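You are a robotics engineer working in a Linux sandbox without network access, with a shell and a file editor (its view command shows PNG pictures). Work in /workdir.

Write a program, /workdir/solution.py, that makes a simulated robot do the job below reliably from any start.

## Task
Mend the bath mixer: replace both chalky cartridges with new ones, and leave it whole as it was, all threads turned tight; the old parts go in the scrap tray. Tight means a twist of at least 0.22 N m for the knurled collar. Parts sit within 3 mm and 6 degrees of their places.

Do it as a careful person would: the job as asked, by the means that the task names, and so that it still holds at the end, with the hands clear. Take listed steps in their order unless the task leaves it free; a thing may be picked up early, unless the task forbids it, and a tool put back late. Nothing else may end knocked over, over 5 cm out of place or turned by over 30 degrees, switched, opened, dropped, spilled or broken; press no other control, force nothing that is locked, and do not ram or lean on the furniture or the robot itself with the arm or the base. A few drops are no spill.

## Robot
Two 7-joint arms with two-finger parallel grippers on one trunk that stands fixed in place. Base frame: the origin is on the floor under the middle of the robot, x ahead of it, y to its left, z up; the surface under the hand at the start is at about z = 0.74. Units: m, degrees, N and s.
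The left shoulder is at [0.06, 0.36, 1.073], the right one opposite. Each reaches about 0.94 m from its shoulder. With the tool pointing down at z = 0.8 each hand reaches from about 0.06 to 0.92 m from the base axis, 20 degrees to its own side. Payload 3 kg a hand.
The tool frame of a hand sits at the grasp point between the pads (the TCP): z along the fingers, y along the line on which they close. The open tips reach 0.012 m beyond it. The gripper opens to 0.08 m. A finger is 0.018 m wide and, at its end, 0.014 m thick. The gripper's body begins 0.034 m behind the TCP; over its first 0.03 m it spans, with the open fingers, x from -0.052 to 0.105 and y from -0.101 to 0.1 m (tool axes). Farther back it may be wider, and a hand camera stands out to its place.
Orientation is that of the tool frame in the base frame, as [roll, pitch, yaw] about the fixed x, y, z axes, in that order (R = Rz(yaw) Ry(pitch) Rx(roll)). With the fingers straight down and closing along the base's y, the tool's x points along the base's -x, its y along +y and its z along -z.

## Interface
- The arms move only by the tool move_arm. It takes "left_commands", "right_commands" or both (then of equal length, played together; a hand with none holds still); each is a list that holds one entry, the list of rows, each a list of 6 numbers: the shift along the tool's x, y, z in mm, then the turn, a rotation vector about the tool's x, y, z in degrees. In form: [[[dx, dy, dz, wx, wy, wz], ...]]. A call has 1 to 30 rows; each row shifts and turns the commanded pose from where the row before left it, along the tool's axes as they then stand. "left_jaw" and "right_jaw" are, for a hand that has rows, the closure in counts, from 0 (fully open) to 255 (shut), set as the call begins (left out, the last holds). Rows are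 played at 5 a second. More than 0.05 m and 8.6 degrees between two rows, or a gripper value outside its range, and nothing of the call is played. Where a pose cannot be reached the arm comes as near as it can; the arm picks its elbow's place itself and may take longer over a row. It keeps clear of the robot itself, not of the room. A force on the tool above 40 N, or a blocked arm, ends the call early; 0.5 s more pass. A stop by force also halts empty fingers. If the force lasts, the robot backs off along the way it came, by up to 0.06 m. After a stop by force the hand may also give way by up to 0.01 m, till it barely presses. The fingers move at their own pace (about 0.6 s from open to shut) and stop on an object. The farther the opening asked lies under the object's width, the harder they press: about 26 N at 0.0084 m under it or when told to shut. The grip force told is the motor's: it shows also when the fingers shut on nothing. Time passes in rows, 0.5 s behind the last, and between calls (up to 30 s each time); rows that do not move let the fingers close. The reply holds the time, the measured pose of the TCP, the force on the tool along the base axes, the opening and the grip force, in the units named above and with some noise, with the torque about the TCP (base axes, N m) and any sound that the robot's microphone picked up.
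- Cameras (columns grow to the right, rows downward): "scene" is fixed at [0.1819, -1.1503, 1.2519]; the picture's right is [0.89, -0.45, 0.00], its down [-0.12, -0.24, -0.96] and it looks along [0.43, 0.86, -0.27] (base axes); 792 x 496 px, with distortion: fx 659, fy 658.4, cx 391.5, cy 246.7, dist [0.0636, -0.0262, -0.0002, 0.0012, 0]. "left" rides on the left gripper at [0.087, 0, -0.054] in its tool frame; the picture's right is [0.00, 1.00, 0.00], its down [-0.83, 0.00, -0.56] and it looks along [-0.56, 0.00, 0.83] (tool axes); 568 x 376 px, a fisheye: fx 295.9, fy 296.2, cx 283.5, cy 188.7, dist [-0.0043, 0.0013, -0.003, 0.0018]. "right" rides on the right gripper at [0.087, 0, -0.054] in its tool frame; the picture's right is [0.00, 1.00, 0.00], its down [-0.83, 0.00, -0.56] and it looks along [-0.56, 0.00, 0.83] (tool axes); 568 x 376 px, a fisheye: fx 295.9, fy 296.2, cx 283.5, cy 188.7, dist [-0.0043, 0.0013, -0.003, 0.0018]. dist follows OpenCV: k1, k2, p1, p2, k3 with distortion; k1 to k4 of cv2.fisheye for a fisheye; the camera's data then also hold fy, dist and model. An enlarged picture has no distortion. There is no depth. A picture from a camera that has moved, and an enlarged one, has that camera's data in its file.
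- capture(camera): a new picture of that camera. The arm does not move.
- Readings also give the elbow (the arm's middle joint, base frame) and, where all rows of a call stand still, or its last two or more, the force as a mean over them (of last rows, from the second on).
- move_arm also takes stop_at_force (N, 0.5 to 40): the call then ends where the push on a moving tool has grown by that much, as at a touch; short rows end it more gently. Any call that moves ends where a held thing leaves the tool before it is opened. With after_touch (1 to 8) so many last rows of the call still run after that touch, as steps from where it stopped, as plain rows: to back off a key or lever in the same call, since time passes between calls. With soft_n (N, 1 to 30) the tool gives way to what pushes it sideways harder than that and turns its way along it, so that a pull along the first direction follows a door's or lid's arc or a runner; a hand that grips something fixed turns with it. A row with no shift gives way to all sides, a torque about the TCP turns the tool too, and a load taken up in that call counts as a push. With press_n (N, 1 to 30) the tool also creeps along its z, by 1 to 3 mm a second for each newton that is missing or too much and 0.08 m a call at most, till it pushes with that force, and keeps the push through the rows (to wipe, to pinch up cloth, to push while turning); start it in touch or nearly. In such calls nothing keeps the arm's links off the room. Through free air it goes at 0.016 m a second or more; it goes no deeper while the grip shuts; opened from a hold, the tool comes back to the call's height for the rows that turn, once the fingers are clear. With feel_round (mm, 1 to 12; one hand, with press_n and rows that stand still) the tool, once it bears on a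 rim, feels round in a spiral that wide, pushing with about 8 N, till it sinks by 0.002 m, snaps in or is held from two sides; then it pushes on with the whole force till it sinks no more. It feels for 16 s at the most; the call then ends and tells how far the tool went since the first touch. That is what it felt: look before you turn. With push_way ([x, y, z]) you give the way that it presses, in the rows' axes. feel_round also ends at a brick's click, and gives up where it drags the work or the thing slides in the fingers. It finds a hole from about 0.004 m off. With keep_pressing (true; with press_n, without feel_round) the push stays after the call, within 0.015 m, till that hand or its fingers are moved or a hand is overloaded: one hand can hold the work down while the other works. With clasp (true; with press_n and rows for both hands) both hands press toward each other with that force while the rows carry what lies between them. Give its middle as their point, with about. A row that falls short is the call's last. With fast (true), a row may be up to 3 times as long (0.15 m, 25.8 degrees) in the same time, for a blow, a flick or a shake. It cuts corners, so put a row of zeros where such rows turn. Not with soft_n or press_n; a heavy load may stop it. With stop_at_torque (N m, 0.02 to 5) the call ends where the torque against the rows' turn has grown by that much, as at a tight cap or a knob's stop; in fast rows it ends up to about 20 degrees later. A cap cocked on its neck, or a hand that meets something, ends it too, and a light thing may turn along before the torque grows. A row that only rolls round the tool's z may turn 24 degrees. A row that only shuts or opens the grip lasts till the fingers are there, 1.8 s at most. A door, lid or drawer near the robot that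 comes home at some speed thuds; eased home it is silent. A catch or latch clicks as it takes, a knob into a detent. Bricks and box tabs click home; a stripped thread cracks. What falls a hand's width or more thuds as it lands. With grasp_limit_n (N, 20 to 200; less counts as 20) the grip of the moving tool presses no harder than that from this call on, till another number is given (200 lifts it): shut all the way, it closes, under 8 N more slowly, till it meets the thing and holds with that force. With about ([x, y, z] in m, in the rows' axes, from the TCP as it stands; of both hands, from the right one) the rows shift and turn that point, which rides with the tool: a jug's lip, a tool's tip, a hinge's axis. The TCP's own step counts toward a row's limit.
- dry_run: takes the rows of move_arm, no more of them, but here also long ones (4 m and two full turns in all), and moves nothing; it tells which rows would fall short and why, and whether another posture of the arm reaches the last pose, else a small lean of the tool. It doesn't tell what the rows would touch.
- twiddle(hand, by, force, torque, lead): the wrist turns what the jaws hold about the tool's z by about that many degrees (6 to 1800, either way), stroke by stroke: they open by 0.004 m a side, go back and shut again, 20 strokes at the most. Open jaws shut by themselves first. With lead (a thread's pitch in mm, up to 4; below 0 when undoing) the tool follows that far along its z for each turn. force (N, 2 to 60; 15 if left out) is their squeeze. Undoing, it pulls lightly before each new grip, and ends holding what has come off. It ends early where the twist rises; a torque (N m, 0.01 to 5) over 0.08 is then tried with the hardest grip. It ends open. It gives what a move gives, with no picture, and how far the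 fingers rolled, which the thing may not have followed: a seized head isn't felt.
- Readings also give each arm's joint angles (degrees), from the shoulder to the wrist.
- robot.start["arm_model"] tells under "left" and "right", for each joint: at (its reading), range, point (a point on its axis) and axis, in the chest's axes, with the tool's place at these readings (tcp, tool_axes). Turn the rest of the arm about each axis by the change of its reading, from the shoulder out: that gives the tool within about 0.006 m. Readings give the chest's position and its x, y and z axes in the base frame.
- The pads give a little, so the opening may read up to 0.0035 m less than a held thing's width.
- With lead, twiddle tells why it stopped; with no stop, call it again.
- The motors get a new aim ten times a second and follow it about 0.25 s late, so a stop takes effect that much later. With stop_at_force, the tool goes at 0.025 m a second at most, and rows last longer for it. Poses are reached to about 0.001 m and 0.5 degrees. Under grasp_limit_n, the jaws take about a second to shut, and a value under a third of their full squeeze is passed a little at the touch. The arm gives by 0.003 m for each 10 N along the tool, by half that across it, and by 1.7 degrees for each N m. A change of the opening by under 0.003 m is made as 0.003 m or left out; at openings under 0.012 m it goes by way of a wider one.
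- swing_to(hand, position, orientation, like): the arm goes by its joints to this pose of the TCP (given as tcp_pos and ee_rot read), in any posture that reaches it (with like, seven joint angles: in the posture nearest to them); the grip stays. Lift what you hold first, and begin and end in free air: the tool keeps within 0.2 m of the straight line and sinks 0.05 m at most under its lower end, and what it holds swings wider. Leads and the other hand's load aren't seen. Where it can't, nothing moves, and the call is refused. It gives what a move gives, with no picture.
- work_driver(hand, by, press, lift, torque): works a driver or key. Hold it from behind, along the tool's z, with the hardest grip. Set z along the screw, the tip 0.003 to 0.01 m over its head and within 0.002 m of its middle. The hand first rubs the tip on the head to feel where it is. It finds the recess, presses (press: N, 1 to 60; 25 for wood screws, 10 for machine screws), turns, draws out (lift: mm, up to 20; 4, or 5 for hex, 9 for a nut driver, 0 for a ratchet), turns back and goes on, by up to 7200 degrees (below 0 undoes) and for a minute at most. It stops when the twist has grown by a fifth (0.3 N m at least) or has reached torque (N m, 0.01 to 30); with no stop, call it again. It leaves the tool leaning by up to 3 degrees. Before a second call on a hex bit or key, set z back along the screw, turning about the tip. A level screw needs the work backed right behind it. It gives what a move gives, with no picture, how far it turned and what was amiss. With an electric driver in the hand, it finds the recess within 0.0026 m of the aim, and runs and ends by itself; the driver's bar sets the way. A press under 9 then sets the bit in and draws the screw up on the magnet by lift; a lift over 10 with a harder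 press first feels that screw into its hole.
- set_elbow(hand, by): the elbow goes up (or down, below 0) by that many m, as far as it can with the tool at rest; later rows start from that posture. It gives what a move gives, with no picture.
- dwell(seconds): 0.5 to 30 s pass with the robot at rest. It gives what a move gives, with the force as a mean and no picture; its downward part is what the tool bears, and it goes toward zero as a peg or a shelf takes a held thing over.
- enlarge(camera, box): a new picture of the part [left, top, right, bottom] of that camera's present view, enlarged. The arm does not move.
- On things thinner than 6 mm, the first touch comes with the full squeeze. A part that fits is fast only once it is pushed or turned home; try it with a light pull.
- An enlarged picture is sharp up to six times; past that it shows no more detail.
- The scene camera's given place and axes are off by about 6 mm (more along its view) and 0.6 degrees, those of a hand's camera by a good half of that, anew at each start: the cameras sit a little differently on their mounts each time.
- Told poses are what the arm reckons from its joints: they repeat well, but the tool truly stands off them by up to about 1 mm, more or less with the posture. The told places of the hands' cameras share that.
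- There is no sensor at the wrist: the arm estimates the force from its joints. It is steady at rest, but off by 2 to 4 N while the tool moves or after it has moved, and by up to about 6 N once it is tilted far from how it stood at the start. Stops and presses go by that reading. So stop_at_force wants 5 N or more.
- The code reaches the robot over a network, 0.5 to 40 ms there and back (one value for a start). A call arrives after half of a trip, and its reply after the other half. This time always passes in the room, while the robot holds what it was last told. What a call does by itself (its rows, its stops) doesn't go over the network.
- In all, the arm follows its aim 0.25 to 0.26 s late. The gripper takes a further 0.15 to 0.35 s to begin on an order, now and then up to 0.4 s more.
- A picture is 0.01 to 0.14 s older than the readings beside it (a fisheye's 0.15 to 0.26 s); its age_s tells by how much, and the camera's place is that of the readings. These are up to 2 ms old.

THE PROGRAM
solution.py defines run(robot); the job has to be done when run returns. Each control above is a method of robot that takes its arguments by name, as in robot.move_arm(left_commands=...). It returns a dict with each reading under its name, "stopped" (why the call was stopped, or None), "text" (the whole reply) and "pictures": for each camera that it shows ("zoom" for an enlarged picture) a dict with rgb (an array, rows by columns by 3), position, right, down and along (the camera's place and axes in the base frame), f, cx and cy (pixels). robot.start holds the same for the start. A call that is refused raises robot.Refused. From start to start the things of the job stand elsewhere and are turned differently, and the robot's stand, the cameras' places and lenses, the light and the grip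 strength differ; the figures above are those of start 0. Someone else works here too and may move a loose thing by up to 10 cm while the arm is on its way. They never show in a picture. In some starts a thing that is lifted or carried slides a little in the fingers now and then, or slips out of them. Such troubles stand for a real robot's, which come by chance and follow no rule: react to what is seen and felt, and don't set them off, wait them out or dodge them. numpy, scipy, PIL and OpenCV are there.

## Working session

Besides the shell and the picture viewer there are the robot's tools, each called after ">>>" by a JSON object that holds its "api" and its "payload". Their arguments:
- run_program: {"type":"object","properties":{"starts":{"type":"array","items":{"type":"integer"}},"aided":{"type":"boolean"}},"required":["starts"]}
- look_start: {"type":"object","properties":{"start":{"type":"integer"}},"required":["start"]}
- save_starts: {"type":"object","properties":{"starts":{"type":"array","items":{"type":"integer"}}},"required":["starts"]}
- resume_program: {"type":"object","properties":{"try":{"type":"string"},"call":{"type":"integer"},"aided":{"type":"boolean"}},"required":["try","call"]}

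Start 0 reads:
t: 0.0
left_tcp_pos: [0.5878, 0.1924, 1.1032]
left_ee_rot: [180.0, 0.0, 180.0]
left_ft_force: [0.0, -0.1, 0.0]
left_wrist_torque: [-0.01, -0.01, -0.01]
left_gripper_width: 0.08
left_gripper_force: 0.0
left_joint angles: [12.4, -0.2, 5.2, 113.9, 0.0, 66.3, 17.6]
left_elbow: [0.1369, 0.3351, 1.389]
right_tcp_pos: [0.4931, -0.2013, 1.0819]
right_ee_rot: [-180.0, 0.1, -179.9]
right_ft_force: [-0.1, 0.0, 0.0]
right_wrist_torque: [-0.01, -0.01, 0.0]
right_gripper_width: 0.08
right_gripper_force: 0.1
right_joint angles: [10.7, -15.5, 8.9, 133.8, 2.7, 61.5, 17.9]
right_elbow: [0.052, -0.3491, 1.3989]
chest position: [-0.0002, 0.0001, 1.0729]
chest axes: [[1.0, 0.0004, 0.0], [-0.0004, 1.0, 0.0], [0.0, 0.0, 1.0]]
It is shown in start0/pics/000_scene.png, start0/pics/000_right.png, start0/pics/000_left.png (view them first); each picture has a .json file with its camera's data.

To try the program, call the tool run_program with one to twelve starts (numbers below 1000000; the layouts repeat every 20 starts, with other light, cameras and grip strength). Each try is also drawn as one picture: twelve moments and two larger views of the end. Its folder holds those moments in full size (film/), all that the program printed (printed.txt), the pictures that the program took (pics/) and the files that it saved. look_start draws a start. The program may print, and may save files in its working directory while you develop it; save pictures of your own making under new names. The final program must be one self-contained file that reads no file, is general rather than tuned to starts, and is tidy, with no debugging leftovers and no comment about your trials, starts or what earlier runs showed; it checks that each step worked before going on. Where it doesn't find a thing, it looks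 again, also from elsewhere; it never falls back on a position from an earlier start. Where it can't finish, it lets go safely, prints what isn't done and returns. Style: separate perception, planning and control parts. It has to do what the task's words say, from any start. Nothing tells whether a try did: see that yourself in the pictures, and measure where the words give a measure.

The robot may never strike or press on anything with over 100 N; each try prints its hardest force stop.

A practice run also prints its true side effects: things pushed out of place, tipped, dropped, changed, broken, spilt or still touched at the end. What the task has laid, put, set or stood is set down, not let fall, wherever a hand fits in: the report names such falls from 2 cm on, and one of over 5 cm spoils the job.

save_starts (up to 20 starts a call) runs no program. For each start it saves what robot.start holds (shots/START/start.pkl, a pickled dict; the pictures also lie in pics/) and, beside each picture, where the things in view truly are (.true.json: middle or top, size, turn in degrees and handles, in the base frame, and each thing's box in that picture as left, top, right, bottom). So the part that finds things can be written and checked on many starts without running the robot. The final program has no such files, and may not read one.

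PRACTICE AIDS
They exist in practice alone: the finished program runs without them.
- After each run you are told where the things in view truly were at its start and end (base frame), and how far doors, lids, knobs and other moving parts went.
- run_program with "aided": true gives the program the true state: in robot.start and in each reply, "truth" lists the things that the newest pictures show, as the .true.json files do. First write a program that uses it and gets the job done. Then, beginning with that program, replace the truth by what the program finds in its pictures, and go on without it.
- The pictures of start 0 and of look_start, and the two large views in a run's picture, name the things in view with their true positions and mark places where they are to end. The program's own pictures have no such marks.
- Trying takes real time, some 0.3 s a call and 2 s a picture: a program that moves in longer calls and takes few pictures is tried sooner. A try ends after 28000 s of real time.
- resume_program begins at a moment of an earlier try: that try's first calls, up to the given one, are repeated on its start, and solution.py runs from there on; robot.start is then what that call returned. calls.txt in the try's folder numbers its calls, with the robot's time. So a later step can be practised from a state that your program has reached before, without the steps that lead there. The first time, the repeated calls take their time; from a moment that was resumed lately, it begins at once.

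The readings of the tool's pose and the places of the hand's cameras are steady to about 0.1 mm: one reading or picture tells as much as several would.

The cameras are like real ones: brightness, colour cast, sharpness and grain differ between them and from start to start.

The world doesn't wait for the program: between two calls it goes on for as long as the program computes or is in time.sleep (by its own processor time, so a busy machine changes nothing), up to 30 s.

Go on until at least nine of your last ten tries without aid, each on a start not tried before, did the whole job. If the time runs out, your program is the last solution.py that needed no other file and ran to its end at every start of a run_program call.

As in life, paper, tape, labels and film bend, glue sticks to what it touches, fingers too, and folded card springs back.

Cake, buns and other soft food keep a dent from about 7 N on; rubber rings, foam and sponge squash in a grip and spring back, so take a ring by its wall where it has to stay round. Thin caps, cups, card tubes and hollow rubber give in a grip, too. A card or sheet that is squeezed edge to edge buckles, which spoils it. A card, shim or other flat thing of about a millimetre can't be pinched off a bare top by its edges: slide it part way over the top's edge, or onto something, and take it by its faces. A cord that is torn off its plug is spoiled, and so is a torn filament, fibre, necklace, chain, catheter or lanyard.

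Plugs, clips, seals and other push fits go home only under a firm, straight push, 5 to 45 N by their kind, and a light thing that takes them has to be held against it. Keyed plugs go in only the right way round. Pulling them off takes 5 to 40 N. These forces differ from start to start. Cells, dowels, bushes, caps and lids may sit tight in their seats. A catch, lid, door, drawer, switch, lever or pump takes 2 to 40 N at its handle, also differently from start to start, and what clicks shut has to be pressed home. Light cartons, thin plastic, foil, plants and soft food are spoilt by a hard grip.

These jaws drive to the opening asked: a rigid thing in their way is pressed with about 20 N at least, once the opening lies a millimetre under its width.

```bash
cd /workdir; ls -laR . | head -50; for f in start0/pics/*.json; do echo $f; cat $f; echo; done; nproc; free -g; python3 --version
```

```text
.:
total 16
drwxr-xr-x  4 agent agent 4096 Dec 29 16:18 .
drwxr-xr-x 22 root  root  4096 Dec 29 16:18 ..
drwxr-xr-x  2 agent agent 4096 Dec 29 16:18 pics
drwxr-xr-x  3 agent agent 4096 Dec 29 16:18 start0

./pics:
total 8
drwxr-xr-x 2 agent agent 4096 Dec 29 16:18 .
drwxr-xr-x 4 agent agent 4096 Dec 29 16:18 ..

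./start0:
total 12
drwxr-xr-x 3 agent agent 4096 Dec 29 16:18 .
drwxr-xr-x 4 agent agent 4096 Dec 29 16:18 ..
drwxr-xr-x 2 agent agent 4096 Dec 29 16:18 pics

./start0/pics:
total 1056
drwxr-xr-x 2 agent agent   4096 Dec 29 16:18 .
drwxr-xr-x 3 agent agent   4096 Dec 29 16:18 ..
-rw-r--r-- 1 agent agent    270 Jan  1  1970 000_left.json
-rw-r--r-- 1 agent agent 285415 Jan  1  1970 000_left.png
-rw-r--r-- 1 agent agent    270 Jan  1  1970 000_right.json
-rw-r--r-- 1 agent agent 288055 Jan  1  1970 000_right.png
-rw-r--r-- 1 agent agent    277 Jan  1  1970 000_scene.json
-rw-r--r-- 1 agent agent 483119 Jan  1  1970 000_scene.png
start0/pics/000_left.json
{"position": [0.501, 0.1922, 1.1566], "right": [-0.0008, 1.0, 0.0008], "down": [0.8275, 0.0002, 0.5614], "along": [0.5614, 0.0012, -0.8275], "f": 295.9, "cx": 283.5, "cy": 188.7, "fy": 296.2, "dist": [-0.0043, 0.0013, -0.003, 0.0018], "model": "fisheye", "age_s": 0.205}
start0/pics/000_right.json
{"position": [0.4066, -0.2016, 1.1361], "right": [-0.0017, 1.0, 0.0017], "down": [0.827, 0.0005, 0.5622], "along": [0.5622, 0.0024, -0.827], "f": 295.9, "cx": 283.5, "cy": 188.7, "fy": 296.2, "dist": [-0.0043, 0.0013, -0.003, 0.0018], "model": "fisheye", "age_s": 0.202}
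start0/pics/000_scene.json
{"position": [0.1819, -1.1503, 1.2519], "right": [0.8947, -0.4466, 0.0], "down": [-0.119, -0.2384, -0.9639], "along": [0.4305, 0.8624, -0.2664], "f": 659.0, "cx": 391.5, "cy": 246.7, "fy": 658.4, "dist": [0.0636, -0.0262, -0.0002, 0.0012, 0], "model": "radial", "age_s": 0.079}
2
               total        used        free      shared  buff/cache   available
Mem:               3           0           3           0           0           3
Swap:              0           0           0
Python 3.13.15
```

View /workdir/start0/pics/000_scene.png

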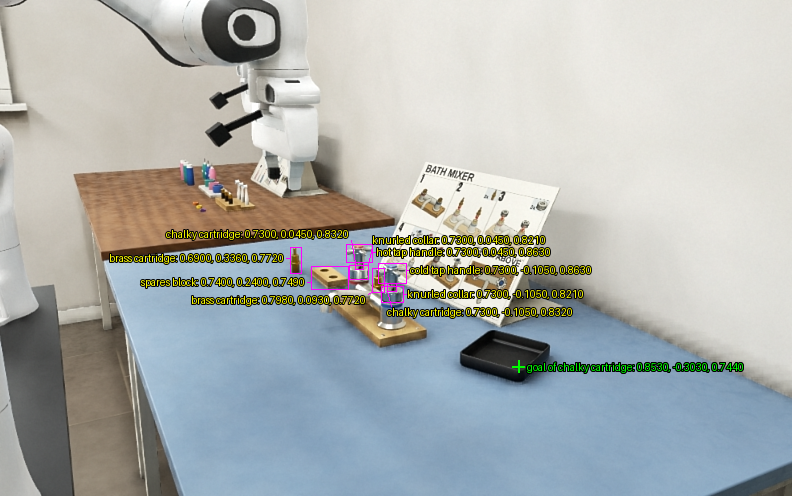

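View /workdir/start0/pics/000_right.png

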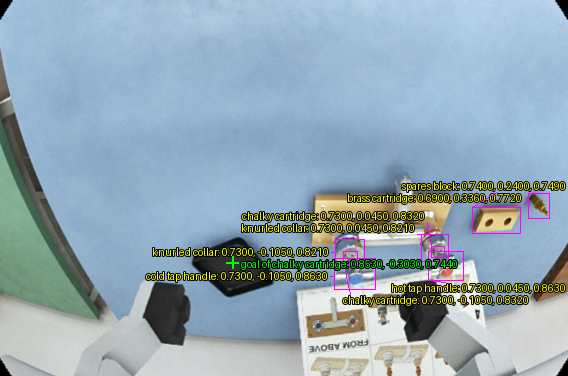

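View /workdir/start0/pics/000_left.png

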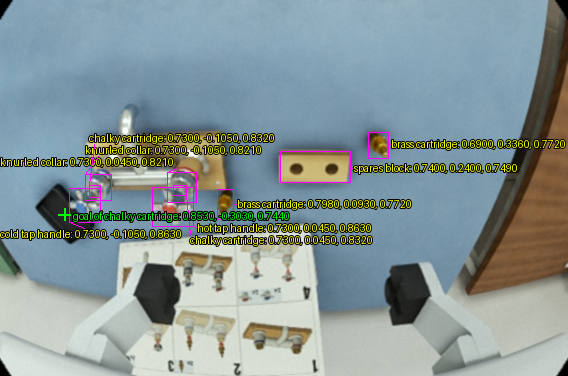

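>>> {"api": "save_starts", "payload": {"starts": [0,1,2,3,4,5,6,7,8,9,10,11,12,13,14,15,16,17,18,19]}}

```text
shots/0: start.pkl, pics/000_scene.true.json, pics/000_right.true.json, pics/000_left.true.json
shots/1: start.pkl, pics/000_scene.true.json, pics/000_right.true.json, pics/000_left.true.json
shots/2: start.pkl, pics/000_scene.true.json, pics/000_right.true.json, pics/000_left.true.json
shots/3: start.pkl, pics/000_scene.true.json, pics/000_right.true.json, pics/000_left.true.json
shots/4: start.pkl, pics/000_scene.true.json, pics/000_right.true.json, pics/000_left.true.json
shots/5: start.pkl, pics/000_scene.true.json, pics/000_right.true.json, pics/000_left.true.json
shots/6: start.pkl, pics/000_scene.true.json, pics/000_right.true.json, pics/000_left.true.json
shots/7: start.pkl, pics/000_scene.true.json, pics/000_right.true.json, pics/000_left.true.json
shots/8: start.pkl, pics/000_scene.true.json, pics/000_right.true.json, pics/000_left.true.json
shots/9: start.pkl, pics/000_scene.true.json, pics/000_right.true.json, pics/000_left.true.json
shots/10: start.pkl, pics/000_scene.true.json, pics/000_right.true.json, pics/000_left.true.json
shots/11: start.pkl, pics/000_scene.true.json, pics/000_right.true.json, pics/000_left.true.json
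shots/12: start.pkl, pics/000_scene.true.json, pics/000_right.true.json, pics/000_left.true.json
shots/13: start.pkl, pics/000_scene.true.json, pics/000_right.true.json, pics/000_left.true.json
shots/14: start.pkl, pics/000_scene.true.json, pics/000_right.true.json, pics/000_left.true.json
shots/15: start.pkl, pics/000_scene.true.json, pics/000_right.true.json, pics/000_left.true.json
shots/16: start.pkl, pics/000_scene.true.json, pics/000_right.true.json, pics/000_left.true.json
shots/17: start.pkl, pics/000_scene.true.json, pics/000_right.true.json, pics/000_left.true.json
shots/18: start.pkl, pics/000_scene.true.json, pics/000_right.true.json, pics/000_left.true.json
shots/19: start.pkl, pics/000_scene.true.json, pics/000_right.true.json, pics/000_left.true.json
```

```bash
cd /workdir; ls -R shots/0; cat shots/0/pics/000_scene.true.json; echo; python3 -c "
import pickle
d=pickle.load(open('shots/0/start.pkl','rb'))
for k,v in d.items():
    if k=='pictures':
        for c,p in v.items():
            print(c,{a:(b.shape if a=='rgb' else b) for a,b in p.items()})
    else: print(k,repr(v))
"; pip list 2>/dev/null
```

```text
shots/0:
pics
start.pkl

shots/0/pics:
000_left.json
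000_left.png
000_left.true.json
000_right.json
000_right.png
000_right.true.json
000_scene.json
000_scene.png
000_scene.true.json
{"time_s": 0.0, "things": [{"name": "brass cartridge", "centre": [0.798, 0.093, 0.772], "size": [0.027, 0.027, 0.064], "yaw": -29.0, "tilt": 0, "foot_top_z": [0.74, 0.804], "box": [372, 268, 384, 292]}, {"name": "hot tap handle", "centre": [0.73, 0.045, 0.863], "size": [0.057, 0.057, 0.033], "yaw": -90.0, "tilt": 0, "foot_top_z": [0.846, 0.879], "box": [346, 244, 372, 262]}, {"name": "brass cartridge", "centre": [0.69, 0.336, 0.772], "size": [0.027, 0.027, 0.064], "yaw": 35.0, "tilt": 0, "foot_top_z": [0.74, 0.804], "box": [290, 247, 301, 273]}, {"name": "cold tap handle", "centre": [0.73, -0.105, 0.863], "size": [0.057, 0.057, 0.033], "yaw": -90.0, "tilt": 0, "foot_top_z": [0.846, 0.879], "box": [378, 263, 406, 283]}, {"name": "knurled collar", "centre": [0.73, 0.045, 0.821], "size": [0.04, 0.04, 0.019], "yaw": -90.0, "tilt": 0, "foot_top_z": [0.812, 0.831], "box": [349, 265, 368, 279]}, {"name": "knurled collar", "centre": [0.73, -0.105, 0.821], "size": [0.04, 0.04, 0.019], "yaw": -90.0, "tilt": 0, "foot_top_z": [0.812, 0.831], "box": [381, 286, 403, 302]}, {"name": "chalky cartridge", "centre": [0.73, 0.045, 0.832], "size": [0.027, 0.027, 0.064], "yaw": -90.0, "tilt": 0, "foot_top_z": [0.8, 0.864], "box": [355, 262, 363, 269]}, {"name": "chalky cartridge", "centre": [0.73, -0.105, 0.832], "size": [0.027, 0.027, 0.064], "yaw": -90.0, "tilt": 0, "foot_top_z": [0.8, 0.864], "box": [387, 283, 396, 291]}, {"name": "scrap tray", "top": [0.853, -0.303, 0.744], "size": [0.108, 0.118], "yaw": -62.0}, {"name": "spares block", "centre": [0.74, 0.24, 0.749], "size": [0.11, 0.05, 0.018], "yaw": -90.0, "tilt": 0, "foot_top_z": [0.74, 0.758], "box": [311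, 266, 348, 289]}]}
stopped None
text 't: 0.0\nleft_tcp_pos: [0.5878, 0.1924, 1.1032]\nleft_ee_rot: [180.0, 0.0, 180.0]\nleft_ft_force: [0.0, -0.1, 0.0]\nleft_wrist_torque: [-0.01, -0.01, -0.01]\nleft_gripper_width: 0.08\nleft_gripper_force: 0.0\nleft_joint angles: [12.4, -0.2, 5.2, 113.9, 0.0, 66.3, 17.6]\nleft_elbow: [0.1369, 0.3351, 1.389]\nright_tcp_pos: [0.4931, -0.2013, 1.0819]\nright_ee_rot: [-180.0, 0.1, -179.9]\nright_ft_force: [-0.1, 0.0, 0.0]\nright_wrist_torque: [-0.01, -0.01, 0.0]\nright_gripper_width: 0.08\nright_gripper_force: 0.1\nright_joint angles: [10.7, -15.5, 8.9, 133.8, 2.7, 61.5, 17.9]\nright_elbow: [0.052, -0.3491, 1.3989]\nchest position: [-0.0002, 0.0001, 1.0729]\nchest axes: [[1.0, 0.0004, 0.0], [-0.0004, 1.0, 0.0], [0.0, 0.0, 1.0]]'
t 0.0
left_tcp_pos [0.5878, 0.1924, 1.1032]
left_ee_rot [180.0, 0.0, 180.0]
left_ft_force [0.0, -0.1, 0.0]
left_wrist_torque [-0.01, -0.01, -0.01]
left_gripper_width 0.08
left_gripper_force 0.0
left_joint angles [12.4, -0.2, 5.2, 113.9, 0.0, 66.3, 17.6]
left_elbow [0.1369, 0.3351, 1.389]
right_tcp_pos [0.4931, -0.2013, 1.0819]
right_ee_rot [-180.0, 0.1, -179.9]
right_ft_force [-0.1, 0.0, 0.0]
right_wrist_torque [-0.01, -0.01, 0.0]
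right_gripper_width 0.08
right_gripper_force 0.1
right_joint angles [10.7, -15.5, 8.9, 133.8, 2.7, 61.5, 17.9]
right_elbow [0.052, -0.3491, 1.3989]
chest position [-0.0002, 0.0001, 1.0729]
chest axes [[1.0, 0.0004, 0.0], [-0.0004, 1.0, 0.0], [0.0, 0.0, 1.0]]
scene {'position': array([ 0.1819, -1.1503,  1.2519]), 'right': array([ 0.8947, -0.4466,  0.    ]), 'down': array([-0.119 , -0.2384, -0.9639]), 'along': array([ 0.4305,  0.8624, -0.2664]), 'f': 659.0, 'cx': 391.5, 'cy': 246.7, 'fy': 658.4, 'dist': array([ 0.0636, -0.0262, -0.0002,  0.0012,  0.    ]), 'model': 'radial', 'age_s': 0.079, 'rgb': (496, 792, 3)}
right {'position': array([ 0.4066, -0.2016,  1.1361]), 'right': array([-0.0017,  1.    ,  0.0017]), 'down': array([8.270e-01, 5.000e-04, 5.622e-01]), 'along': array([ 0.5622,  0.0024, -0.827 ]), 'f': 295.9, 'cx': 283.5, 'cy': 188.7, 'fy': 296.2, 'dist': array([-0.0043,  0.0013, -0.003 ,  0.0018]), 'model': 'fisheye', 'age_s': 0.202, 'rgb': (376, 568, 3)}
left {'position': array([0.501 , 0.1922, 1.1566]), 'right': array([-8.e-04,  1.e+00,  8.e-04]), 'down': array([8.275e-01, 2.000e-04, 5.614e-01]), 'along': array([ 0.5614,  0.0012, -0.8275]), 'f': 295.9, 'cx': 283.5, 'cy': 188.7, 'fy': 296.2, 'dist': array([-0.0043,  0.0013, -0.003 ,  0.0018]), 'model': 'fisheye', 'age_s': 0.205, 'rgb': (376, 568, 3)}
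arm_model {'left': {'at': [12.42, -0.22, 5.2, 113.95, 0.04, 66.28, 17.6], 'range': [[-164.0, 164.0], [-99.0, 99.0], [-164.0, 164.0], [6.0, 174.0], [-164.0, 164.0], [-33.0, 179.0], [-209.0, 119.0]], 'point': [[0.06, 0.36, 0.0], [0.06, 0.36, 0.0], [0.0588, 0.3603, 0.316], [0.1374, 0.3353, 0.3163], [0.5041, 0.2189, 0.2373], [0.5041, 0.2189, 0.2373], [0.588, 0.1922, 0.1303]], 'axis': [[0.0, 0.0, -1.0], [0.215, 0.9766, 0.0], [0.0038, -0.0008, -1.0], [0.3027, 0.9531, 0.0004], [-0.8726, 0.277, 0.4023], [0.3025, 0.9532, -0.0003], [0.0001, 0.0003, 1.0]], 'slides': [False, False, False, False, False, False, False], 'tcp': [0.588, 0.1922, 0.0303], 'tool_axes': [[-1.0, 0.0001, 0.0001], [0.0001, 1.0, -0.0003], [-0.0001, -0.0003, -1.0]]}, 'right': {'at': [10.67, -15.49, 8.89, 133.75, 2.7, 61.52, 17.92], 'range': [[-164.0, 164.0], [-99.0, 99.0], [-164.0, 164.0], [6.0, 174.0], [-164.0, 164.0], [-33.0, 179.0], [-209.0, 119.0]], 'point': [[0.06, -0.36, 0.0], [0.06, -0.36, 0.0], [-0.0229, -0.3756, 0.3045], [0.0519, -0.3485, 0.3263], [0.4093, -0.2286, 0.216], [0.4093, -0.2286, 0.216], [0.4931, -0.2015, 0.1091]], 'axis': [[0.0, 0.0, 1.0], [-0.1851, 0.9827, 0.0], [-0.2624, -0.0494, 0.9637], [-0.3292, 0.9433, -0.0413], [0.8367, 0.2712, -0.4759], [-0.3083, 0.9513, 0.0002], [0.001, 0.0005, -1.0]], 'slides': [False, False, False, False, False, False, False], 'tcp': [0.4932, -0.2014, 0.0091], 'tool_axes': [[-1.0, -0.0006, -0.001], [-0.0006, 1.0, 0.0005], [0.001, 0.0005, -1.0]]}}
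```

```bash
cd /workdir; python3 -c "
import json,pickle
for s in range(20):
    d=pickle.load(open(f'shots/{s}/start.pkl','rb'))
    print('---',s, d['left_tcp_pos'],d['right_tcp_pos'],d['pictures']['scene']['position'], d['chest position'], d['chest axes'][0])
    seen={}
    for c in ['scene','left','right']:
        for t in json.load(open(f'shots/{s}/pics/000_{c}.true.json'))['things']:
            k=(t['name'],tuple(t.get('centre',t.get('top'))))
            seen.setdefault(k,[t,''])
            seen[k][1]+=c[0]
    for k in sorted(seen):
        t,c=seen[k]
        print('  ',k[0],k[1],t['size'],t['yaw'],t.get('tilt'),t.get('foot_top_z'),c)
"; python3 -c "
import numpy,scipy,PIL,cv2
print(numpy.__version__,scipy.__version__,PIL.__version__,cv2.__version__)"; python3 -c "import matplotlib; print(matplotlib.__version__)"; python3 -c "import torch"; which gcc g++ cc
```

```text
--- 0 [0.5878, 0.1924, 1.1032] [0.4931, -0.2013, 1.0819] [ 0.1819 -1.1503  1.2519] [-0.0002, 0.0001, 1.0729] [1.0, 0.0004, 0.0]
   brass cartridge (0.69, 0.336, 0.772) [0.027, 0.027, 0.064] 35.0 0 [0.74, 0.804] slr
   brass cartridge (0.798, 0.093, 0.772) [0.027, 0.027, 0.064] -29.0 0 [0.74, 0.804] slr
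   chalky cartridge (0.73, -0.105, 0.832) [0.027, 0.027, 0.064] -90.0 0 [0.8, 0.864] slr
   chalky cartridge (0.73, 0.045, 0.832) [0.027, 0.027, 0.064] -90.0 0 [0.8, 0.864] slr
   cold tap handle (0.73, -0.105, 0.863) [0.057, 0.057, 0.033] -90.0 0 [0.846, 0.879] slr
   hot tap handle (0.73, 0.045, 0.863) [0.057, 0.057, 0.033] -90.0 0 [0.846, 0.879] slr
   knurled collar (0.73, -0.105, 0.821) [0.04, 0.04, 0.019] -90.0 0 [0.812, 0.831] slr
   knurled collar (0.73, 0.045, 0.821) [0.04, 0.04, 0.019] -90.0 0 [0.812, 0.831] slr
   scrap tray (0.853, -0.303, 0.744) [0.108, 0.118] -62.0 None None slr
   spares block (0.74, 0.24, 0.749) [0.11, 0.05, 0.018] -90.0 0 [0.74, 0.758] slr
--- 1 [0.5112, 0.2942, 1.0782] [0.642, -0.1385, 1.0583] [ 0.1744 -0.6533  1.1306] [0.0, 0.0001, 1.0731] [1.0, 0.0004, 0.0]
   brass cartridge (0.608, 0.287, 0.772) [0.027, 0.027, 0.064] -14.0 0 [0.74, 0.804] slr
   brass cartridge (0.661, 0.44, 0.772) [0.027, 0.027, 0.064] 134.0 0 [0.74, 0.804] slr
   chalky cartridge (0.68, -0.005, 0.832) [0.027, 0.027, 0.064] -90.0 0 [0.8, 0.864] slr
   chalky cartridge (0.68, 0.145, 0.832) [0.027, 0.027, 0.064] -90.0 0 [0.8, 0.864] slr
   cold tap handle (0.68, -0.005, 0.863) [0.057, 0.057, 0.033] -90.0 0 [0.846, 0.879] slr
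   hot tap handle (0.68, 0.145, 0.863) [0.057, 0.057, 0.033] -90.0 0 [0.846, 0.879] slr
   knurled collar (0.68, -0.005, 0.821) [0.04, 0.04, 0.019] -90.0 0 [0.812, 0.831] slr
   knurled collar (0.68, 0.145, 0.821) [0.04, 0.04, 0.019] -90.0 0 [0.812, 0.831] slr
   leaflet (0.914, 0.065, 0.873) [0.42, 0.193, 0.265] -102.0 0 [0.74, 1.005] slr
   scrap tray (0.553, -0.214, 0.744) [0.108, 0.118] -120.0 None None slr
   scrap tray (0.553, -0.214, 0.752) [0.12, 0.13, 0.025] -120.0 0 [0.74, 0.765] slr
   spares block (0.69, 0.34, 0.749) [0.11, 0.05, 0.018] -90.0 0 [0.74, 0.758] slr
--- 2 [0.5333, 0.2361, 1.1361] [0.6168, -0.2994, 1.0694] [0.3022 0.6216 1.2893] [0.0, 0.0, 1.0728] [1.0, 0.0004, 0.0]
   brass cartridge (0.619, 0.128, 0.772) [0.027, 0.027, 0.064] 16.0 0 [0.74, 0.804] slr
   brass cartridge (0.736, 0.2, 0.772) [0.027, 0.027, 0.064] -11.0 0 [0.74, 0.804] slr
   chalky cartridge (0.78, -0.055, 0.832) [0.027, 0.027, 0.064] -90.0 0 [0.8, 0.864] slr
   chalky cartridge (0.78, 0.095, 0.832) [0.027, 0.027, 0.064] -90.0 0 [0.8, 0.864] slr
   cold tap handle (0.78, -0.055, 0.863) [0.057, 0.057, 0.033] -90.0 0 [0.846, 0.879] slr
   hot tap handle (0.78, 0.095, 0.863) [0.057, 0.057, 0.033] -90.0 0 [0.846, 0.879] slr
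   knurled collar (0.78, -0.055, 0.821) [0.04, 0.04, 0.019] -90.0 0 [0.812, 0.831] slr
   knurled collar (0.78, 0.095, 0.821) [0.04, 0.04, 0.019] -90.0 0 [0.812, 0.831] slr
   scrap tray (0.636, -0.25, 0.744) [0.108, 0.118] -109.0 None None slr
   scrap tray (0.636, -0.25, 0.752) [0.12, 0.13, 0.025] -109.0 0 [0.74, 0.765] slr
--- 3 [0.4867, 0.2257, 1.0958] [0.4834, -0.2455, 1.0523] [ 0.1708 -0.7193  1.1451] [0.0002, 0.0001, 1.073] [1.0, 0.0004, 0.0]
   brass cartridge (0.559, 0.096, 0.772) [0.027, 0.027, 0.064] -28.0 0 [0.74, 0.804] slr
   brass cartridge (0.714, 0.154, 0.772) [0.027, 0.027, 0.064] 75.0 0 [0.74, 0.804] slr
   chalky cartridge (0.68, -0.105, 0.832) [0.027, 0.027, 0.064] -90.0 0 [0.8, 0.864] slr
   chalky cartridge (0.68, 0.045, 0.832) [0.027, 0.027, 0.064] -90.0 0 [0.8, 0.864] slr
   cold tap handle (0.68, -0.105, 0.863) [0.057, 0.057, 0.033] -90.0 0 [0.846, 0.879] slr
   hot tap handle (0.68, 0.045, 0.863) [0.057, 0.057, 0.033] -90.0 0 [0.846, 0.879] slr
   knurled collar (0.68, -0.105, 0.821) [0.04, 0.04, 0.019] -90.0 0 [0.812, 0.831] slr
   knurled collar (0.68, 0.045, 0.821) [0.04, 0.04, 0.019] -90.0 0 [0.812, 0.831] slr
   scrap tray (0.563, -0.213, 0.744) [0.108, 0.118] -70.0 None None slr
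   scrap tray (0.563, -0.213, 0.752) [0.12, 0.13, 0.025] -70.0 0 [0.74, 0.765] slr
   spares block (0.69, 0.24, 0.749) [0.11, 0.05, 0.018] -90.0 0 [0.74, 0.758] slr
--- 4 [0.6034, 0.2734, 1.0488] [0.601, -0.2397, 1.0443] [0.3317 0.8066 1.2218] [0.0, 0.0, 1.0732] [1.0, 0.0004, 0.0]
   brass cartridge (0.602, 0.247, 0.772) [0.027, 0.027, 0.064] -115.0 0 [0.74, 0.804] slr
   brass cartridge (0.795, 0.141, 0.772) [0.027, 0.027, 0.064] 57.0 0 [0.74, 0.804] slr
   chalky cartridge (0.73, -0.005, 0.832) [0.027, 0.027, 0.064] -90.0 0 [0.8, 0.864] slr
   chalky cartridge (0.73, 0.145, 0.832) [0.027, 0.027, 0.064] -90.0 0 [0.8, 0.864] slr
   cold tap handle (0.73, -0.005, 0.863) [0.057, 0.057, 0.033] -90.0 0 [0.846, 0.879] slr
   hot tap handle (0.73, 0.145, 0.863) [0.057, 0.057, 0.033] -90.0 0 [0.846, 0.879] slr
   knurled collar (0.73, -0.005, 0.821) [0.04, 0.04, 0.019] -90.0 0 [0.812, 0.831] slr
   knurled collar (0.73, 0.145, 0.821) [0.04, 0.04, 0.019] -90.0 0 [0.812, 0.831] slr
   leaflet (0.955, 0.17, 0.873) [0.42, 0.193, 0.265] -94.0 0 [0.74, 1.005] slr
   scrap tray (0.735, -0.216, 0.744) [0.108, 0.118] -75.0 None None slr
   scrap tray (0.735, -0.216, 0.752) [0.12, 0.13, 0.025] -75.0 0 [0.74, 0.765] slr
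   spares block (0.74, 0.34, 0.749) [0.11, 0.05, 0.018] -90.0 0 [0.74, 0.758] slr
--- 5 [0.5119, 0.1941, 1.1417] [0.5816, -0.214, 1.069] [ 0.6264 -0.7797  1.2936] [-0.0001, -0.0001, 1.0728] [1.0, 0.0004, 0.0]
   brass cartridge (0.575, 0.118, 0.772) [0.027, 0.027, 0.064] -124.0 0 [0.74, 0.804] slr
   brass cartridge (0.808, 0.336, 0.772) [0.027, 0.027, 0.064] 106.0 0 [0.74, 0.804] slr
   chalky cartridge (0.73, -0.105, 0.832) [0.027, 0.027, 0.064] -90.0 0 [0.8, 0.864] slr
   chalky cartridge (0.73, 0.045, 0.832) [0.027, 0.027, 0.064] -90.0 0 [0.8, 0.864] slr
   cold tap handle (0.73, -0.105, 0.863) [0.057, 0.057, 0.033] -90.0 0 [0.846, 0.879] slr
   hot tap handle (0.73, 0.045, 0.863) [0.057, 0.057, 0.033] -90.0 0 [0.846, 0.879] slr
   knurled collar (0.73, -0.105, 0.821) [0.04, 0.04, 0.019] -90.0 0 [0.812, 0.831] slr
   knurled collar (0.73, 0.045, 0.821) [0.04, 0.04, 0.019] -90.0 0 [0.812, 0.831] slr
   scrap tray (0.665, -0.239, 0.744) [0.108, 0.118] -85.0 None None slr
   scrap tray (0.665, -0.239, 0.752) [0.12, 0.13, 0.025] -85.0 0 [0.74, 0.765] slr
--- 6 [0.5326, 0.22, 1.0627] [0.4853, -0.2234, 1.0731] [0.3064 1.1254 1.4423] [0.0001, 0.0001, 1.073] [1.0, 0.0004, 0.0]
   brass cartridge (0.782, 0.051, 0.772) [0.027, 0.027, 0.064] -161.0 0 [0.74, 0.804] slr
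   brass cartridge (0.819, 0.362, 0.772) [0.027, 0.027, 0.064] 152.0 0 [0.74, 0.804] slr
   chalky cartridge (0.68, -0.055, 0.832) [0.027, 0.027, 0.064] -90.0 0 [0.8, 0.864] slr
   chalky cartridge (0.68, 0.095, 0.832) [0.027, 0.027, 0.064] -90.0 0 [0.8, 0.864] slr
   cold tap handle (0.68, -0.055, 0.863) [0.057, 0.057, 0.033] -90.0 0 [0.846, 0.879] slr
   hot tap handle (0.68, 0.095, 0.863) [0.057, 0.057, 0.033] -90.0 0 [0.846, 0.879] slr
   knurled collar (0.68, -0.055, 0.821) [0.04, 0.04, 0.019] -90.0 0 [0.812, 0.831] slr
   knurled collar (0.68, 0.095, 0.821) [0.04, 0.04, 0.019] -90.0 0 [0.812, 0.831] slr
   scrap tray (0.709, -0.294, 0.744) [0.108, 0.118] -56.0 None None slr
   scrap tray (0.709, -0.294, 0.752) [0.12, 0.13, 0.025] -56.0 0 [0.74, 0.765] slr
   spares block (0.69, 0.29, 0.749) [0.11, 0.05, 0.018] -90.0 0 [0.74, 0.758] slr
--- 7 [0.4541, 0.3025, 1.0505] [0.5683, -0.1232, 1.0494] [0.4377 0.8372 1.1939] [-0.0, -0.0002, 1.0729] [1.0, 0.0004, 0.0]
   brass cartridge (0.574, 0.156, 0.772) [0.027, 0.027, 0.064] 94.0 0 [0.74, 0.804] slr
   brass cartridge (0.78, 0.091, 0.772) [0.027, 0.027, 0.064] 80.0 0 [0.74, 0.804] slr
   chalky cartridge (0.68, 0.045, 0.832) [0.027, 0.027, 0.064] -90.0 0 [0.8, 0.864] slr
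   chalky cartridge (0.68, 0.195, 0.832) [0.027, 0.027, 0.064] -90.0 0 [0.8, 0.864] slr
   cold tap handle (0.68, 0.045, 0.863) [0.057, 0.057, 0.033] -90.0 0 [0.846, 0.879] slr
   hot tap handle (0.68, 0.195, 0.863) [0.057, 0.057, 0.033] -90.0 0 [0.846, 0.879] slr
   knurled collar (0.68, 0.045, 0.821) [0.04, 0.04, 0.019] -90.0 0 [0.812, 0.831] slr
   knurled collar (0.68, 0.195, 0.821) [0.04, 0.04, 0.019] -90.0 0 [0.812, 0.831] slr
   scrap tray (0.609, -0.093, 0.744) [0.108, 0.118] -96.0 None None slr
   scrap tray (0.609, -0.093, 0.752) [0.12, 0.13, 0.025] -96.0 0 [0.74, 0.765] slr
   spares block (0.69, 0.39, 0.749) [0.11, 0.05, 0.018] -90.0 0 [0.74, 0.758] slr
--- 8 [0.4687, 0.2115, 1.1456] [0.5421, -0.139, 1.0788] [ 0.0845 -0.7437  1.0892] [-0.0002, 0.0001, 1.073] [1.0, 0.0004, 0.0]
   brass cartridge (0.567, 0.133, 0.772) [0.027, 0.027, 0.064] 142.0 0 [0.74, 0.804] slr
   brass cartridge (0.788, 0.329, 0.772) [0.027, 0.027, 0.064] -139.0 0 [0.74, 0.804] slr
   chalky cartridge (0.68, -0.055, 0.832) [0.027, 0.027, 0.064] -90.0 0 [0.8, 0.864] slr
   chalky cartridge (0.68, 0.095, 0.832) [0.027, 0.027, 0.064] -90.0 0 [0.8, 0.864] slr
   cold tap handle (0.68, -0.055, 0.863) [0.057, 0.057, 0.033] -90.0 0 [0.846, 0.879] slr
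   hot tap handle (0.68, 0.095, 0.863) [0.057, 0.057, 0.033] -90.0 0 [0.846, 0.879] slr
   knurled collar (0.68, -0.055, 0.821) [0.04, 0.04, 0.019] -90.0 0 [0.812, 0.831] slr
   knurled collar (0.68, 0.095, 0.821) [0.04, 0.04, 0.019] -90.0 0 [0.812, 0.831] slr
   leaflet (0.874, -0.058, 0.873) [0.42, 0.193, 0.265] -90.0 0 [0.74, 1.005] slr
   scrap tray (0.619, -0.312, 0.744) [0.108, 0.118] -95.0 None None slr
   scrap tray (0.619, -0.312, 0.752) [0.12, 0.13, 0.025] -95.0 0 [0.74, 0.765] slr
--- 9 [0.5952, 0.3262, 1.1143] [0.5814, -0.2092, 1.1332] [0.425  0.7727 1.2944] [-0.0003, -0.0002, 1.0729] [1.0, 0.0004, 0.0]
   brass cartridge (0.795, 0.161, 0.772) [0.027, 0.027, 0.064] -139.0 0 [0.74, 0.804] slr
   brass cartridge (0.825, 0.276, 0.772) [0.027, 0.027, 0.064] 78.0 0 [0.74, 0.804] slr
   chalky cartridge (0.68, -0.055, 0.832) [0.027, 0.027, 0.064] -90.0 0 [0.8, 0.864] slr
   chalky cartridge (0.68, 0.095, 0.832) [0.027, 0.027, 0.064] -90.0 0 [0.8, 0.864] slr
   cold tap handle (0.68, -0.055, 0.863) [0.057, 0.057, 0.033] -90.0 0 [0.846, 0.879] slr
   hot tap handle (0.68, 0.095, 0.863) [0.057, 0.057, 0.033] -90.0 0 [0.846, 0.879] slr
   knurled collar (0.68, -0.055, 0.821) [0.04, 0.04, 0.019] -90.0 0 [0.812, 0.831] slr
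   knurled collar (0.68, 0.095, 0.821) [0.04, 0.04, 0.019] -90.0 0 [0.812, 0.831] slr
   scrap tray (0.754, -0.243, 0.744) [0.108, 0.118] -112.0 None None slr
   scrap tray (0.754, -0.243, 0.752) [0.12, 0.13, 0.025] -112.0 0 [0.74, 0.765] slr
   spares block (0.69, 0.29, 0.749) [0.11, 0.05, 0.018] -90.0 0 [0.74, 0.758] slr
--- 10 [0.5484, 0.2332, 1.0926] [0.5667, -0.3055, 1.1461] [ 0.2825 -0.8503  1.1237] [-0.0002, 0.0, 1.0729] [1.0, 0.0, 0.0]
   brass cartridge (0.742, -0.071, 0.772) [0.027, 0.027, 0.064] 47.0 0 [0.74, 0.804] slr
   brass cartridge (0.781, 0.09, 0.772) [0.027, 0.027, 0.064] -127.0 0 [0.74, 0.804] slr
   chalky cartridge (0.68, -0.105, 0.832) [0.027, 0.027, 0.064] -90.0 0 [0.8, 0.864] slr
   chalky cartridge (0.68, 0.045, 0.832) [0.027, 0.027, 0.064] -90.0 0 [0.8, 0.864] slr
   cold tap handle (0.68, -0.105, 0.863) [0.057, 0.057, 0.033] -90.0 0 [0.846, 0.879] slr
   hot tap handle (0.68, 0.045, 0.863) [0.057, 0.057, 0.033] -90.0 0 [0.846, 0.879] slr
   knurled collar (0.68, -0.105, 0.821) [0.04, 0.04, 0.019] -90.0 0 [0.812, 0.831] slr
   knurled collar (0.68, 0.045, 0.821) [0.04, 0.04, 0.019] -90.0 0 [0.812, 0.831] slr
   scrap tray (0.618, -0.363, 0.744) [0.108, 0.118] -105.0 None None slr
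   scrap tray (0.618, -0.363, 0.752) [0.12, 0.13, 0.025] -105.0 0 [0.74, 0.765] slr
   spares block (0.69, 0.24, 0.749) [0.11, 0.05, 0.018] -90.0 0 [0.74, 0.758] slr
--- 11 [0.4695, 0.2584, 1.0817] [0.6156, -0.246, 1.0774] [ 0.2133 -0.7546  1.0783] [-0.0, 0.0001, 1.073] [1.0, 0.0004, 0.0]
   brass cartridge (0.56, 0.26, 0.772) [0.027, 0.027, 0.064] 158.0 0 [0.74, 0.804] slr
   brass cartridge (0.679, 0.194, 0.772) [0.027, 0.027, 0.064] 77.0 0 [0.74, 0.804] slr
   chalky cartridge (0.68, -0.055, 0.832) [0.027, 0.027, 0.064] -90.0 0 [0.8, 0.864] slr
   chalky cartridge (0.68, 0.095, 0.832) [0.027, 0.027, 0.064] -90.0 0 [0.8, 0.864] slr
   cold tap handle (0.68, -0.055, 0.863) [0.057, 0.057, 0.033] -90.0 0 [0.846, 0.879] slr
   hot tap handle (0.68, 0.095, 0.863) [0.057, 0.057, 0.033] -90.0 0 [0.846, 0.879] slr
   knurled collar (0.68, -0.055, 0.821) [0.04, 0.04, 0.019] -90.0 0 [0.812, 0.831] slr
   knurled collar (0.68, 0.095, 0.821) [0.04, 0.04, 0.019] -90.0 0 [0.812, 0.831] slr
   scrap tray (0.601, -0.221, 0.744) [0.108, 0.118] -117.0 None None slr
   scrap tray (0.601, -0.221, 0.752) [0.12, 0.13, 0.025] -117.0 0 [0.74, 0.765] slr
   spares block (0.69, 0.29, 0.749) [0.11, 0.05, 0.018] -90.0 0 [0.74, 0.758] slr
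--- 12 [0.5351, 0.3412, 1.1413] [0.6571, -0.208, 1.1207] [ 0.0691 -0.5355  1.2488] [0.0001, -0.0, 1.073] [1.0, 0.0004, 0.0]
   brass cartridge (0.629, 0.369, 0.772) [0.027, 0.027, 0.064] 103.0 0 [0.74, 0.804] slr
   brass cartridge (0.751, 0.042, 0.772) [0.027, 0.027, 0.064] -128.0 0 [0.74, 0.804] slr
   chalky cartridge (0.68, -0.055, 0.832) [0.027, 0.027, 0.064] -90.0 0 [0.8, 0.864] slr
   chalky cartridge (0.68, 0.095, 0.832) [0.027, 0.027, 0.064] -90.0 0 [0.8, 0.864] slr
   cold tap handle (0.68, -0.055, 0.863) [0.057, 0.057, 0.033] -90.0 0 [0.846, 0.879] slr
   hot tap handle (0.68, 0.095, 0.863) [0.057, 0.057, 0.033] -90.0 0 [0.846, 0.879] slr
   knurled collar (0.68, -0.055, 0.821) [0.04, 0.04, 0.019] -90.0 0 [0.812, 0.831] slr
   knurled collar (0.68, 0.095, 0.821) [0.04, 0.04, 0.019] -90.0 0 [0.812, 0.831] slr
   leaflet (0.938, -0.036, 0.873) [0.42, 0.193, 0.265] -90.0 0 [0.74, 1.005] slr
   scrap tray (0.655, -0.202, 0.744) [0.108, 0.118] -115.0 None None slr
   scrap tray (0.655, -0.202, 0.752) [0.12, 0.13, 0.025] -115.0 0 [0.74, 0.765] slr
   spares block (0.69, 0.29, 0.749) [0.11, 0.05, 0.018] -90.0 0 [0.74, 0.758] slr
--- 13 [0.5013, 0.2285, 1.062] [0.4907, -0.1902, 1.1167] [0.4042 0.7869 1.0975] [0.0001, -0.0, 1.0728] [1.0, 0.0004, 0.0]
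   brass cartridge (0.584, 0.246, 0.772) [0.027, 0.027, 0.064] -62.0 0 [0.74, 0.804] slr
   brass cartridge (0.793, 0.163, 0.772) [0.027, 0.027, 0.064] -7.0 0 [0.74, 0.804] slr
   chalky cartridge (0.68, -0.055, 0.832) [0.027, 0.027, 0.064] -90.0 0 [0.8, 0.864] slr
   chalky cartridge (0.68, 0.095, 0.832) [0.027, 0.027, 0.064] -90.0 0 [0.8, 0.864] slr
   cold tap handle (0.68, -0.055, 0.863) [0.057, 0.057, 0.033] -90.0 0 [0.846, 0.879] slr
   hot tap handle (0.68, 0.095, 0.863) [0.057, 0.057, 0.033] -90.0 0 [0.846, 0.879] slr
   knurled collar (0.68, -0.055, 0.821) [0.04, 0.04, 0.019] -90.0 0 [0.812, 0.831] slr
   knurled collar (0.68, 0.095, 0.821) [0.04, 0.04, 0.019] -90.0 0 [0.812, 0.831] slr
   scrap tray (0.607, -0.215, 0.744) [0.108, 0.118] -54.0 None None slr
   scrap tray (0.607, -0.215, 0.752) [0.12, 0.13, 0.025] -54.0 0 [0.74, 0.765] slr
   spares block (0.69, 0.29, 0.749) [0.11, 0.05, 0.018] -90.0 0 [0.74, 0.758] slr
--- 14 [0.4511, 0.288, 1.1245] [0.6483, -0.0961, 1.1189] [0.5409 0.9293 1.0977] [-0.0, 0.0001, 1.0732] [1.0, 0.0004, 0.0]
   brass cartridge (0.569, 0.37, 0.772) [0.027, 0.027, 0.064] 14.0 0 [0.74, 0.804] slr
   brass cartridge (0.784, 0.162, 0.772) [0.027, 0.027, 0.064] 120.0 0 [0.74, 0.804] slr
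   chalky cartridge (0.68, 0.045, 0.832) [0.027, 0.027, 0.064] -90.0 0 [0.8, 0.864] slr
   chalky cartridge (0.68, 0.195, 0.832) [0.027, 0.027, 0.064] -90.0 0 [0.8, 0.864] slr
   cold tap handle (0.68, 0.045, 0.863) [0.057, 0.057, 0.033] -90.0 0 [0.846, 0.879] slr
   hot tap handle (0.68, 0.195, 0.863) [0.057, 0.057, 0.033] -90.0 0 [0.846, 0.879] slr
   knurled collar (0.68, 0.045, 0.821) [0.04, 0.04, 0.019] -90.0 0 [0.812, 0.831] slr
   knurled collar (0.68, 0.195, 0.821) [0.04, 0.04, 0.019] -90.0 0 [0.812, 0.831] slr
   scrap tray (0.624, -0.167, 0.744) [0.108, 0.118] -113.0 None None slr
   scrap tray (0.624, -0.167, 0.752) [0.12, 0.13, 0.025] -113.0 0 [0.74, 0.765] slr
--- 15 [0.5544, 0.2178, 1.0949] [0.6392, -0.2783, 1.0738] [0.4717 0.7517 1.1582] [-0.0, -0.0, 1.0731] [1.0, 0.0004, 0.0]
   brass cartridge (0.592, 0.208, 0.772) [0.027, 0.027, 0.064] -28.0 0 [0.74, 0.804] slr
   brass cartridge (0.754, -0.007, 0.772) [0.027, 0.027, 0.064] -9.0 0 [0.74, 0.804] slr
   chalky cartridge (0.68, -0.105, 0.832) [0.027, 0.027, 0.064] -90.0 0 [0.8, 0.864] slr
   chalky cartridge (0.68, 0.045, 0.832) [0.027, 0.027, 0.064] -90.0 0 [0.8, 0.864] slr
   cold tap handle (0.68, -0.105, 0.863) [0.057, 0.057, 0.033] -90.0 0 [0.846, 0.879] slr
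   hot tap handle (0.68, 0.045, 0.863) [0.057, 0.057, 0.033] -90.0 0 [0.846, 0.879] slr
   knurled collar (0.68, -0.105, 0.821) [0.04, 0.04, 0.019] -90.0 0 [0.812, 0.831] slr
   knurled collar (0.68, 0.045, 0.821) [0.04, 0.04, 0.019] -90.0 0 [0.812, 0.831] slr
   scrap tray (0.68, -0.273, 0.744) [0.108, 0.118] -110.0 None None slr
   scrap tray (0.68, -0.273, 0.752) [0.12, 0.13, 0.025] -110.0 0 [0.74, 0.765] slr
   spares block (0.69, 0.24, 0.749) [0.11, 0.05, 0.018] -90.0 0 [0.74, 0.758] slr
--- 16 [0.5736, 0.1561, 1.1351] [0.6165, -0.2628, 1.0946] [ 0.02   -0.7062  1.0921] [-0.0, 0.0002, 1.073] [1.0, 0.0004, 0.0]
   brass cartridge (0.581, 0.059, 0.772) [0.027, 0.027, 0.064] 128.0 0 [0.74, 0.804] slr
   brass cartridge (0.596, 0.315, 0.772) [0.027, 0.027, 0.064] -54.0 0 [0.74, 0.804] slr
   chalky cartridge (0.68, -0.155, 0.832) [0.027, 0.027, 0.064] -90.0 0 [0.8, 0.864] slr
   chalky cartridge (0.68, -0.005, 0.832) [0.027, 0.027, 0.064] -90.0 0 [0.8, 0.864] slr
   cold tap handle (0.68, -0.155, 0.863) [0.057, 0.057, 0.033] -90.0 0 [0.846, 0.879] slr
   hot tap handle (0.68, -0.005, 0.863) [0.057, 0.057, 0.033] -90.0 0 [0.846, 0.879] slr
   knurled collar (0.68, -0.155, 0.821) [0.04, 0.04, 0.019] -90.0 0 [0.812, 0.831] slr
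   knurled collar (0.68, -0.005, 0.821) [0.04, 0.04, 0.019] -90.0 0 [0.812, 0.831] slr
   scrap tray (0.623, -0.357, 0.744) [0.108, 0.118] -112.0 None None slr
   scrap tray (0.623, -0.357, 0.752) [0.12, 0.13, 0.025] -112.0 0 [0.74, 0.765] slr
   spares block (0.69, 0.19, 0.749) [0.11, 0.05, 0.018] -90.0 0 [0.74, 0.758] slr
--- 17 [0.6201, 0.2427, 1.1235] [0.5863, -0.2104, 1.124] [0.18   0.6935 1.137 ] [-0.0, -0.0, 1.073] [1.0, 0.0004, 0.0]
   brass cartridge (0.737, 0.19, 0.772) [0.027, 0.027, 0.064] -98.0 0 [0.74, 0.804] slr
   brass cartridge (0.875, 0.303, 0.772) [0.027, 0.027, 0.064] 77.0 0 [0.74, 0.804] slr
   chalky cartridge (0.68, -0.055, 0.832) [0.027, 0.027, 0.064] -90.0 0 [0.8, 0.864] slr
   chalky cartridge (0.68, 0.095, 0.832) [0.027, 0.027, 0.064] -90.0 0 [0.8, 0.864] slr
   cold tap handle (0.68, -0.055, 0.863) [0.057, 0.057, 0.033] -90.0 0 [0.846, 0.879] slr
   hot tap handle (0.68, 0.095, 0.863) [0.057, 0.057, 0.033] -90.0 0 [0.846, 0.879] slr
   knurled collar (0.68, -0.055, 0.821) [0.04, 0.04, 0.019] -90.0 0 [0.812, 0.831] slr
   knurled collar (0.68, 0.095, 0.821) [0.04, 0.04, 0.019] -90.0 0 [0.812, 0.831] slr
   scrap tray (0.718, -0.303, 0.744) [0.108, 0.118] -78.0 None None slr
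   scrap tray (0.718, -0.303, 0.752) [0.12, 0.13, 0.025] -78.0 0 [0.74, 0.765] slr
   spares block (0.69, 0.29, 0.749) [0.11, 0.05, 0.018] -90.0 0 [0.74, 0.758] slr
--- 18 [0.5052, 0.2359, 1.1121] [0.5519, -0.3152, 1.0824] [-0.2069 -0.875   1.4071] [-0.0001, 0.0, 1.0729] [1.0, 0.0, 0.0]
   brass cartridge (0.577, 0.087, 0.772) [0.027, 0.027, 0.064] -24.0 0 [0.74, 0.804] slr
   brass cartridge (0.616, -0.003, 0.772) [0.027, 0.027, 0.064] -19.0 0 [0.74, 0.804] slr
   chalky cartridge (0.68, -0.105, 0.832) [0.027, 0.027, 0.064] -90.0 0 [0.8, 0.864] slr
   chalky cartridge (0.68, 0.045, 0.832) [0.027, 0.027, 0.064] -90.0 0 [0.8, 0.864] slr
   cold tap handle (0.68, -0.105, 0.863) [0.057, 0.057, 0.033] -90.0 0 [0.846, 0.879] slr
   hot tap handle (0.68, 0.045, 0.863) [0.057, 0.057, 0.033] -90.0 0 [0.846, 0.879] slr
   knurled collar (0.68, -0.105, 0.821) [0.04, 0.04, 0.019] -90.0 0 [0.812, 0.831] slr
   knurled collar (0.68, 0.045, 0.821) [0.04, 0.04, 0.019] -90.0 0 [0.812, 0.831] slr
   leaflet (0.88, -0.143, 0.873) [0.42, 0.193, 0.265] -89.0 0 [0.74, 1.005] slr
   scrap tray (0.634, -0.305, 0.744) [0.108, 0.118] -116.0 None None slr
   scrap tray (0.634, -0.305, 0.752) [0.12, 0.13, 0.025] -116.0 0 [0.74, 0.765] slr
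   spares block (0.69, 0.24, 0.749) [0.11, 0.05, 0.018] -90.0 0 [0.74, 0.758] slr
--- 19 [0.5416, 0.4009, 1.1009] [0.6152, -0.1941, 1.0703] [ 0.2634 -0.6632  1.1975] [-0.0, 0.0, 1.073] [1.0, 0.0004, 0.0]
   brass cartridge (0.565, 0.186, 0.772) [0.027, 0.027, 0.064] 114.0 0 [0.74, 0.804] slr
   brass cartridge (0.767, 0.263, 0.772) [0.027, 0.027, 0.064] 2.0 0 [0.74, 0.804] slr
   chalky cartridge (0.68, 0.045, 0.832) [0.027, 0.027, 0.064] -90.0 0 [0.8, 0.864] slr
   chalky cartridge (0.68, 0.195, 0.832) [0.027, 0.027, 0.064] -90.0 0 [0.8, 0.864] slr
   cold tap handle (0.68, 0.045, 0.863) [0.057, 0.057, 0.033] -90.0 0 [0.846, 0.879] slr
   hot tap handle (0.68, 0.195, 0.863) [0.057, 0.057, 0.033] -90.0 0 [0.846, 0.879] slr
   knurled collar (0.68, 0.045, 0.821) [0.04, 0.04, 0.019] -90.0 0 [0.812, 0.831] slr
   knurled collar (0.68, 0.195, 0.821) [0.04, 0.04, 0.019] -90.0 0 [0.812, 0.831] slr
   scrap tray (0.649, -0.144, 0.744) [0.108, 0.118] -56.0 None None slr
   scrap tray (0.649, -0.144, 0.752) [0.12, 0.13, 0.025] -56.0 0 [0.74, 0.765] slr
   spares block (0.69, 0.39, 0.749) [0.11, 0.05, 0.018] -90.0 0 [0.74, 0.758] slr
2.3.5 1.16.1 12.3.0 4.12.0Traceback (most recent call last):
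  File "<string>", line 1, in <module>
    import matplotlib; print(matplotlib.__version__)
    ^^^^^^^^^^^^^^^^^
ModuleNotFoundError: No module named 'matplotlib'
Traceback (most recent call last):
  File "<string>", line 1, in <module>
    import torch
ModuleNotFoundError: No module named 'torch'
which: no gcc in (/usr/local/sbin:/usr/local/bin:/usr/sbin:/usr/bin:/sbin:/bin)
which: no g++ in (/usr/local/sbin:/usr/local/bin:/usr/sbin:/usr/bin:/sbin:/bin)
which: no cc in (/usr/local/sbin:/usr/local/bin:/usr/sbin:/usr/bin:/sbin:/bin)
```

```bash
cd /workdir; mkdir -p tmp; python3 -c "
from PIL import Image
for k in range(0,20,6):
    im=Image.new('RGB',(792*2,496*3))
    for i,s in enumerate(range(k,min(k+6,20))):
        im.paste(Image.open(f'shots/{s}/pics/000_scene.png'),((i%2)*792,(i//2)*496))
    im.save(f'tmp/scenes{k}.png')
"
```

```text
(no output)
```

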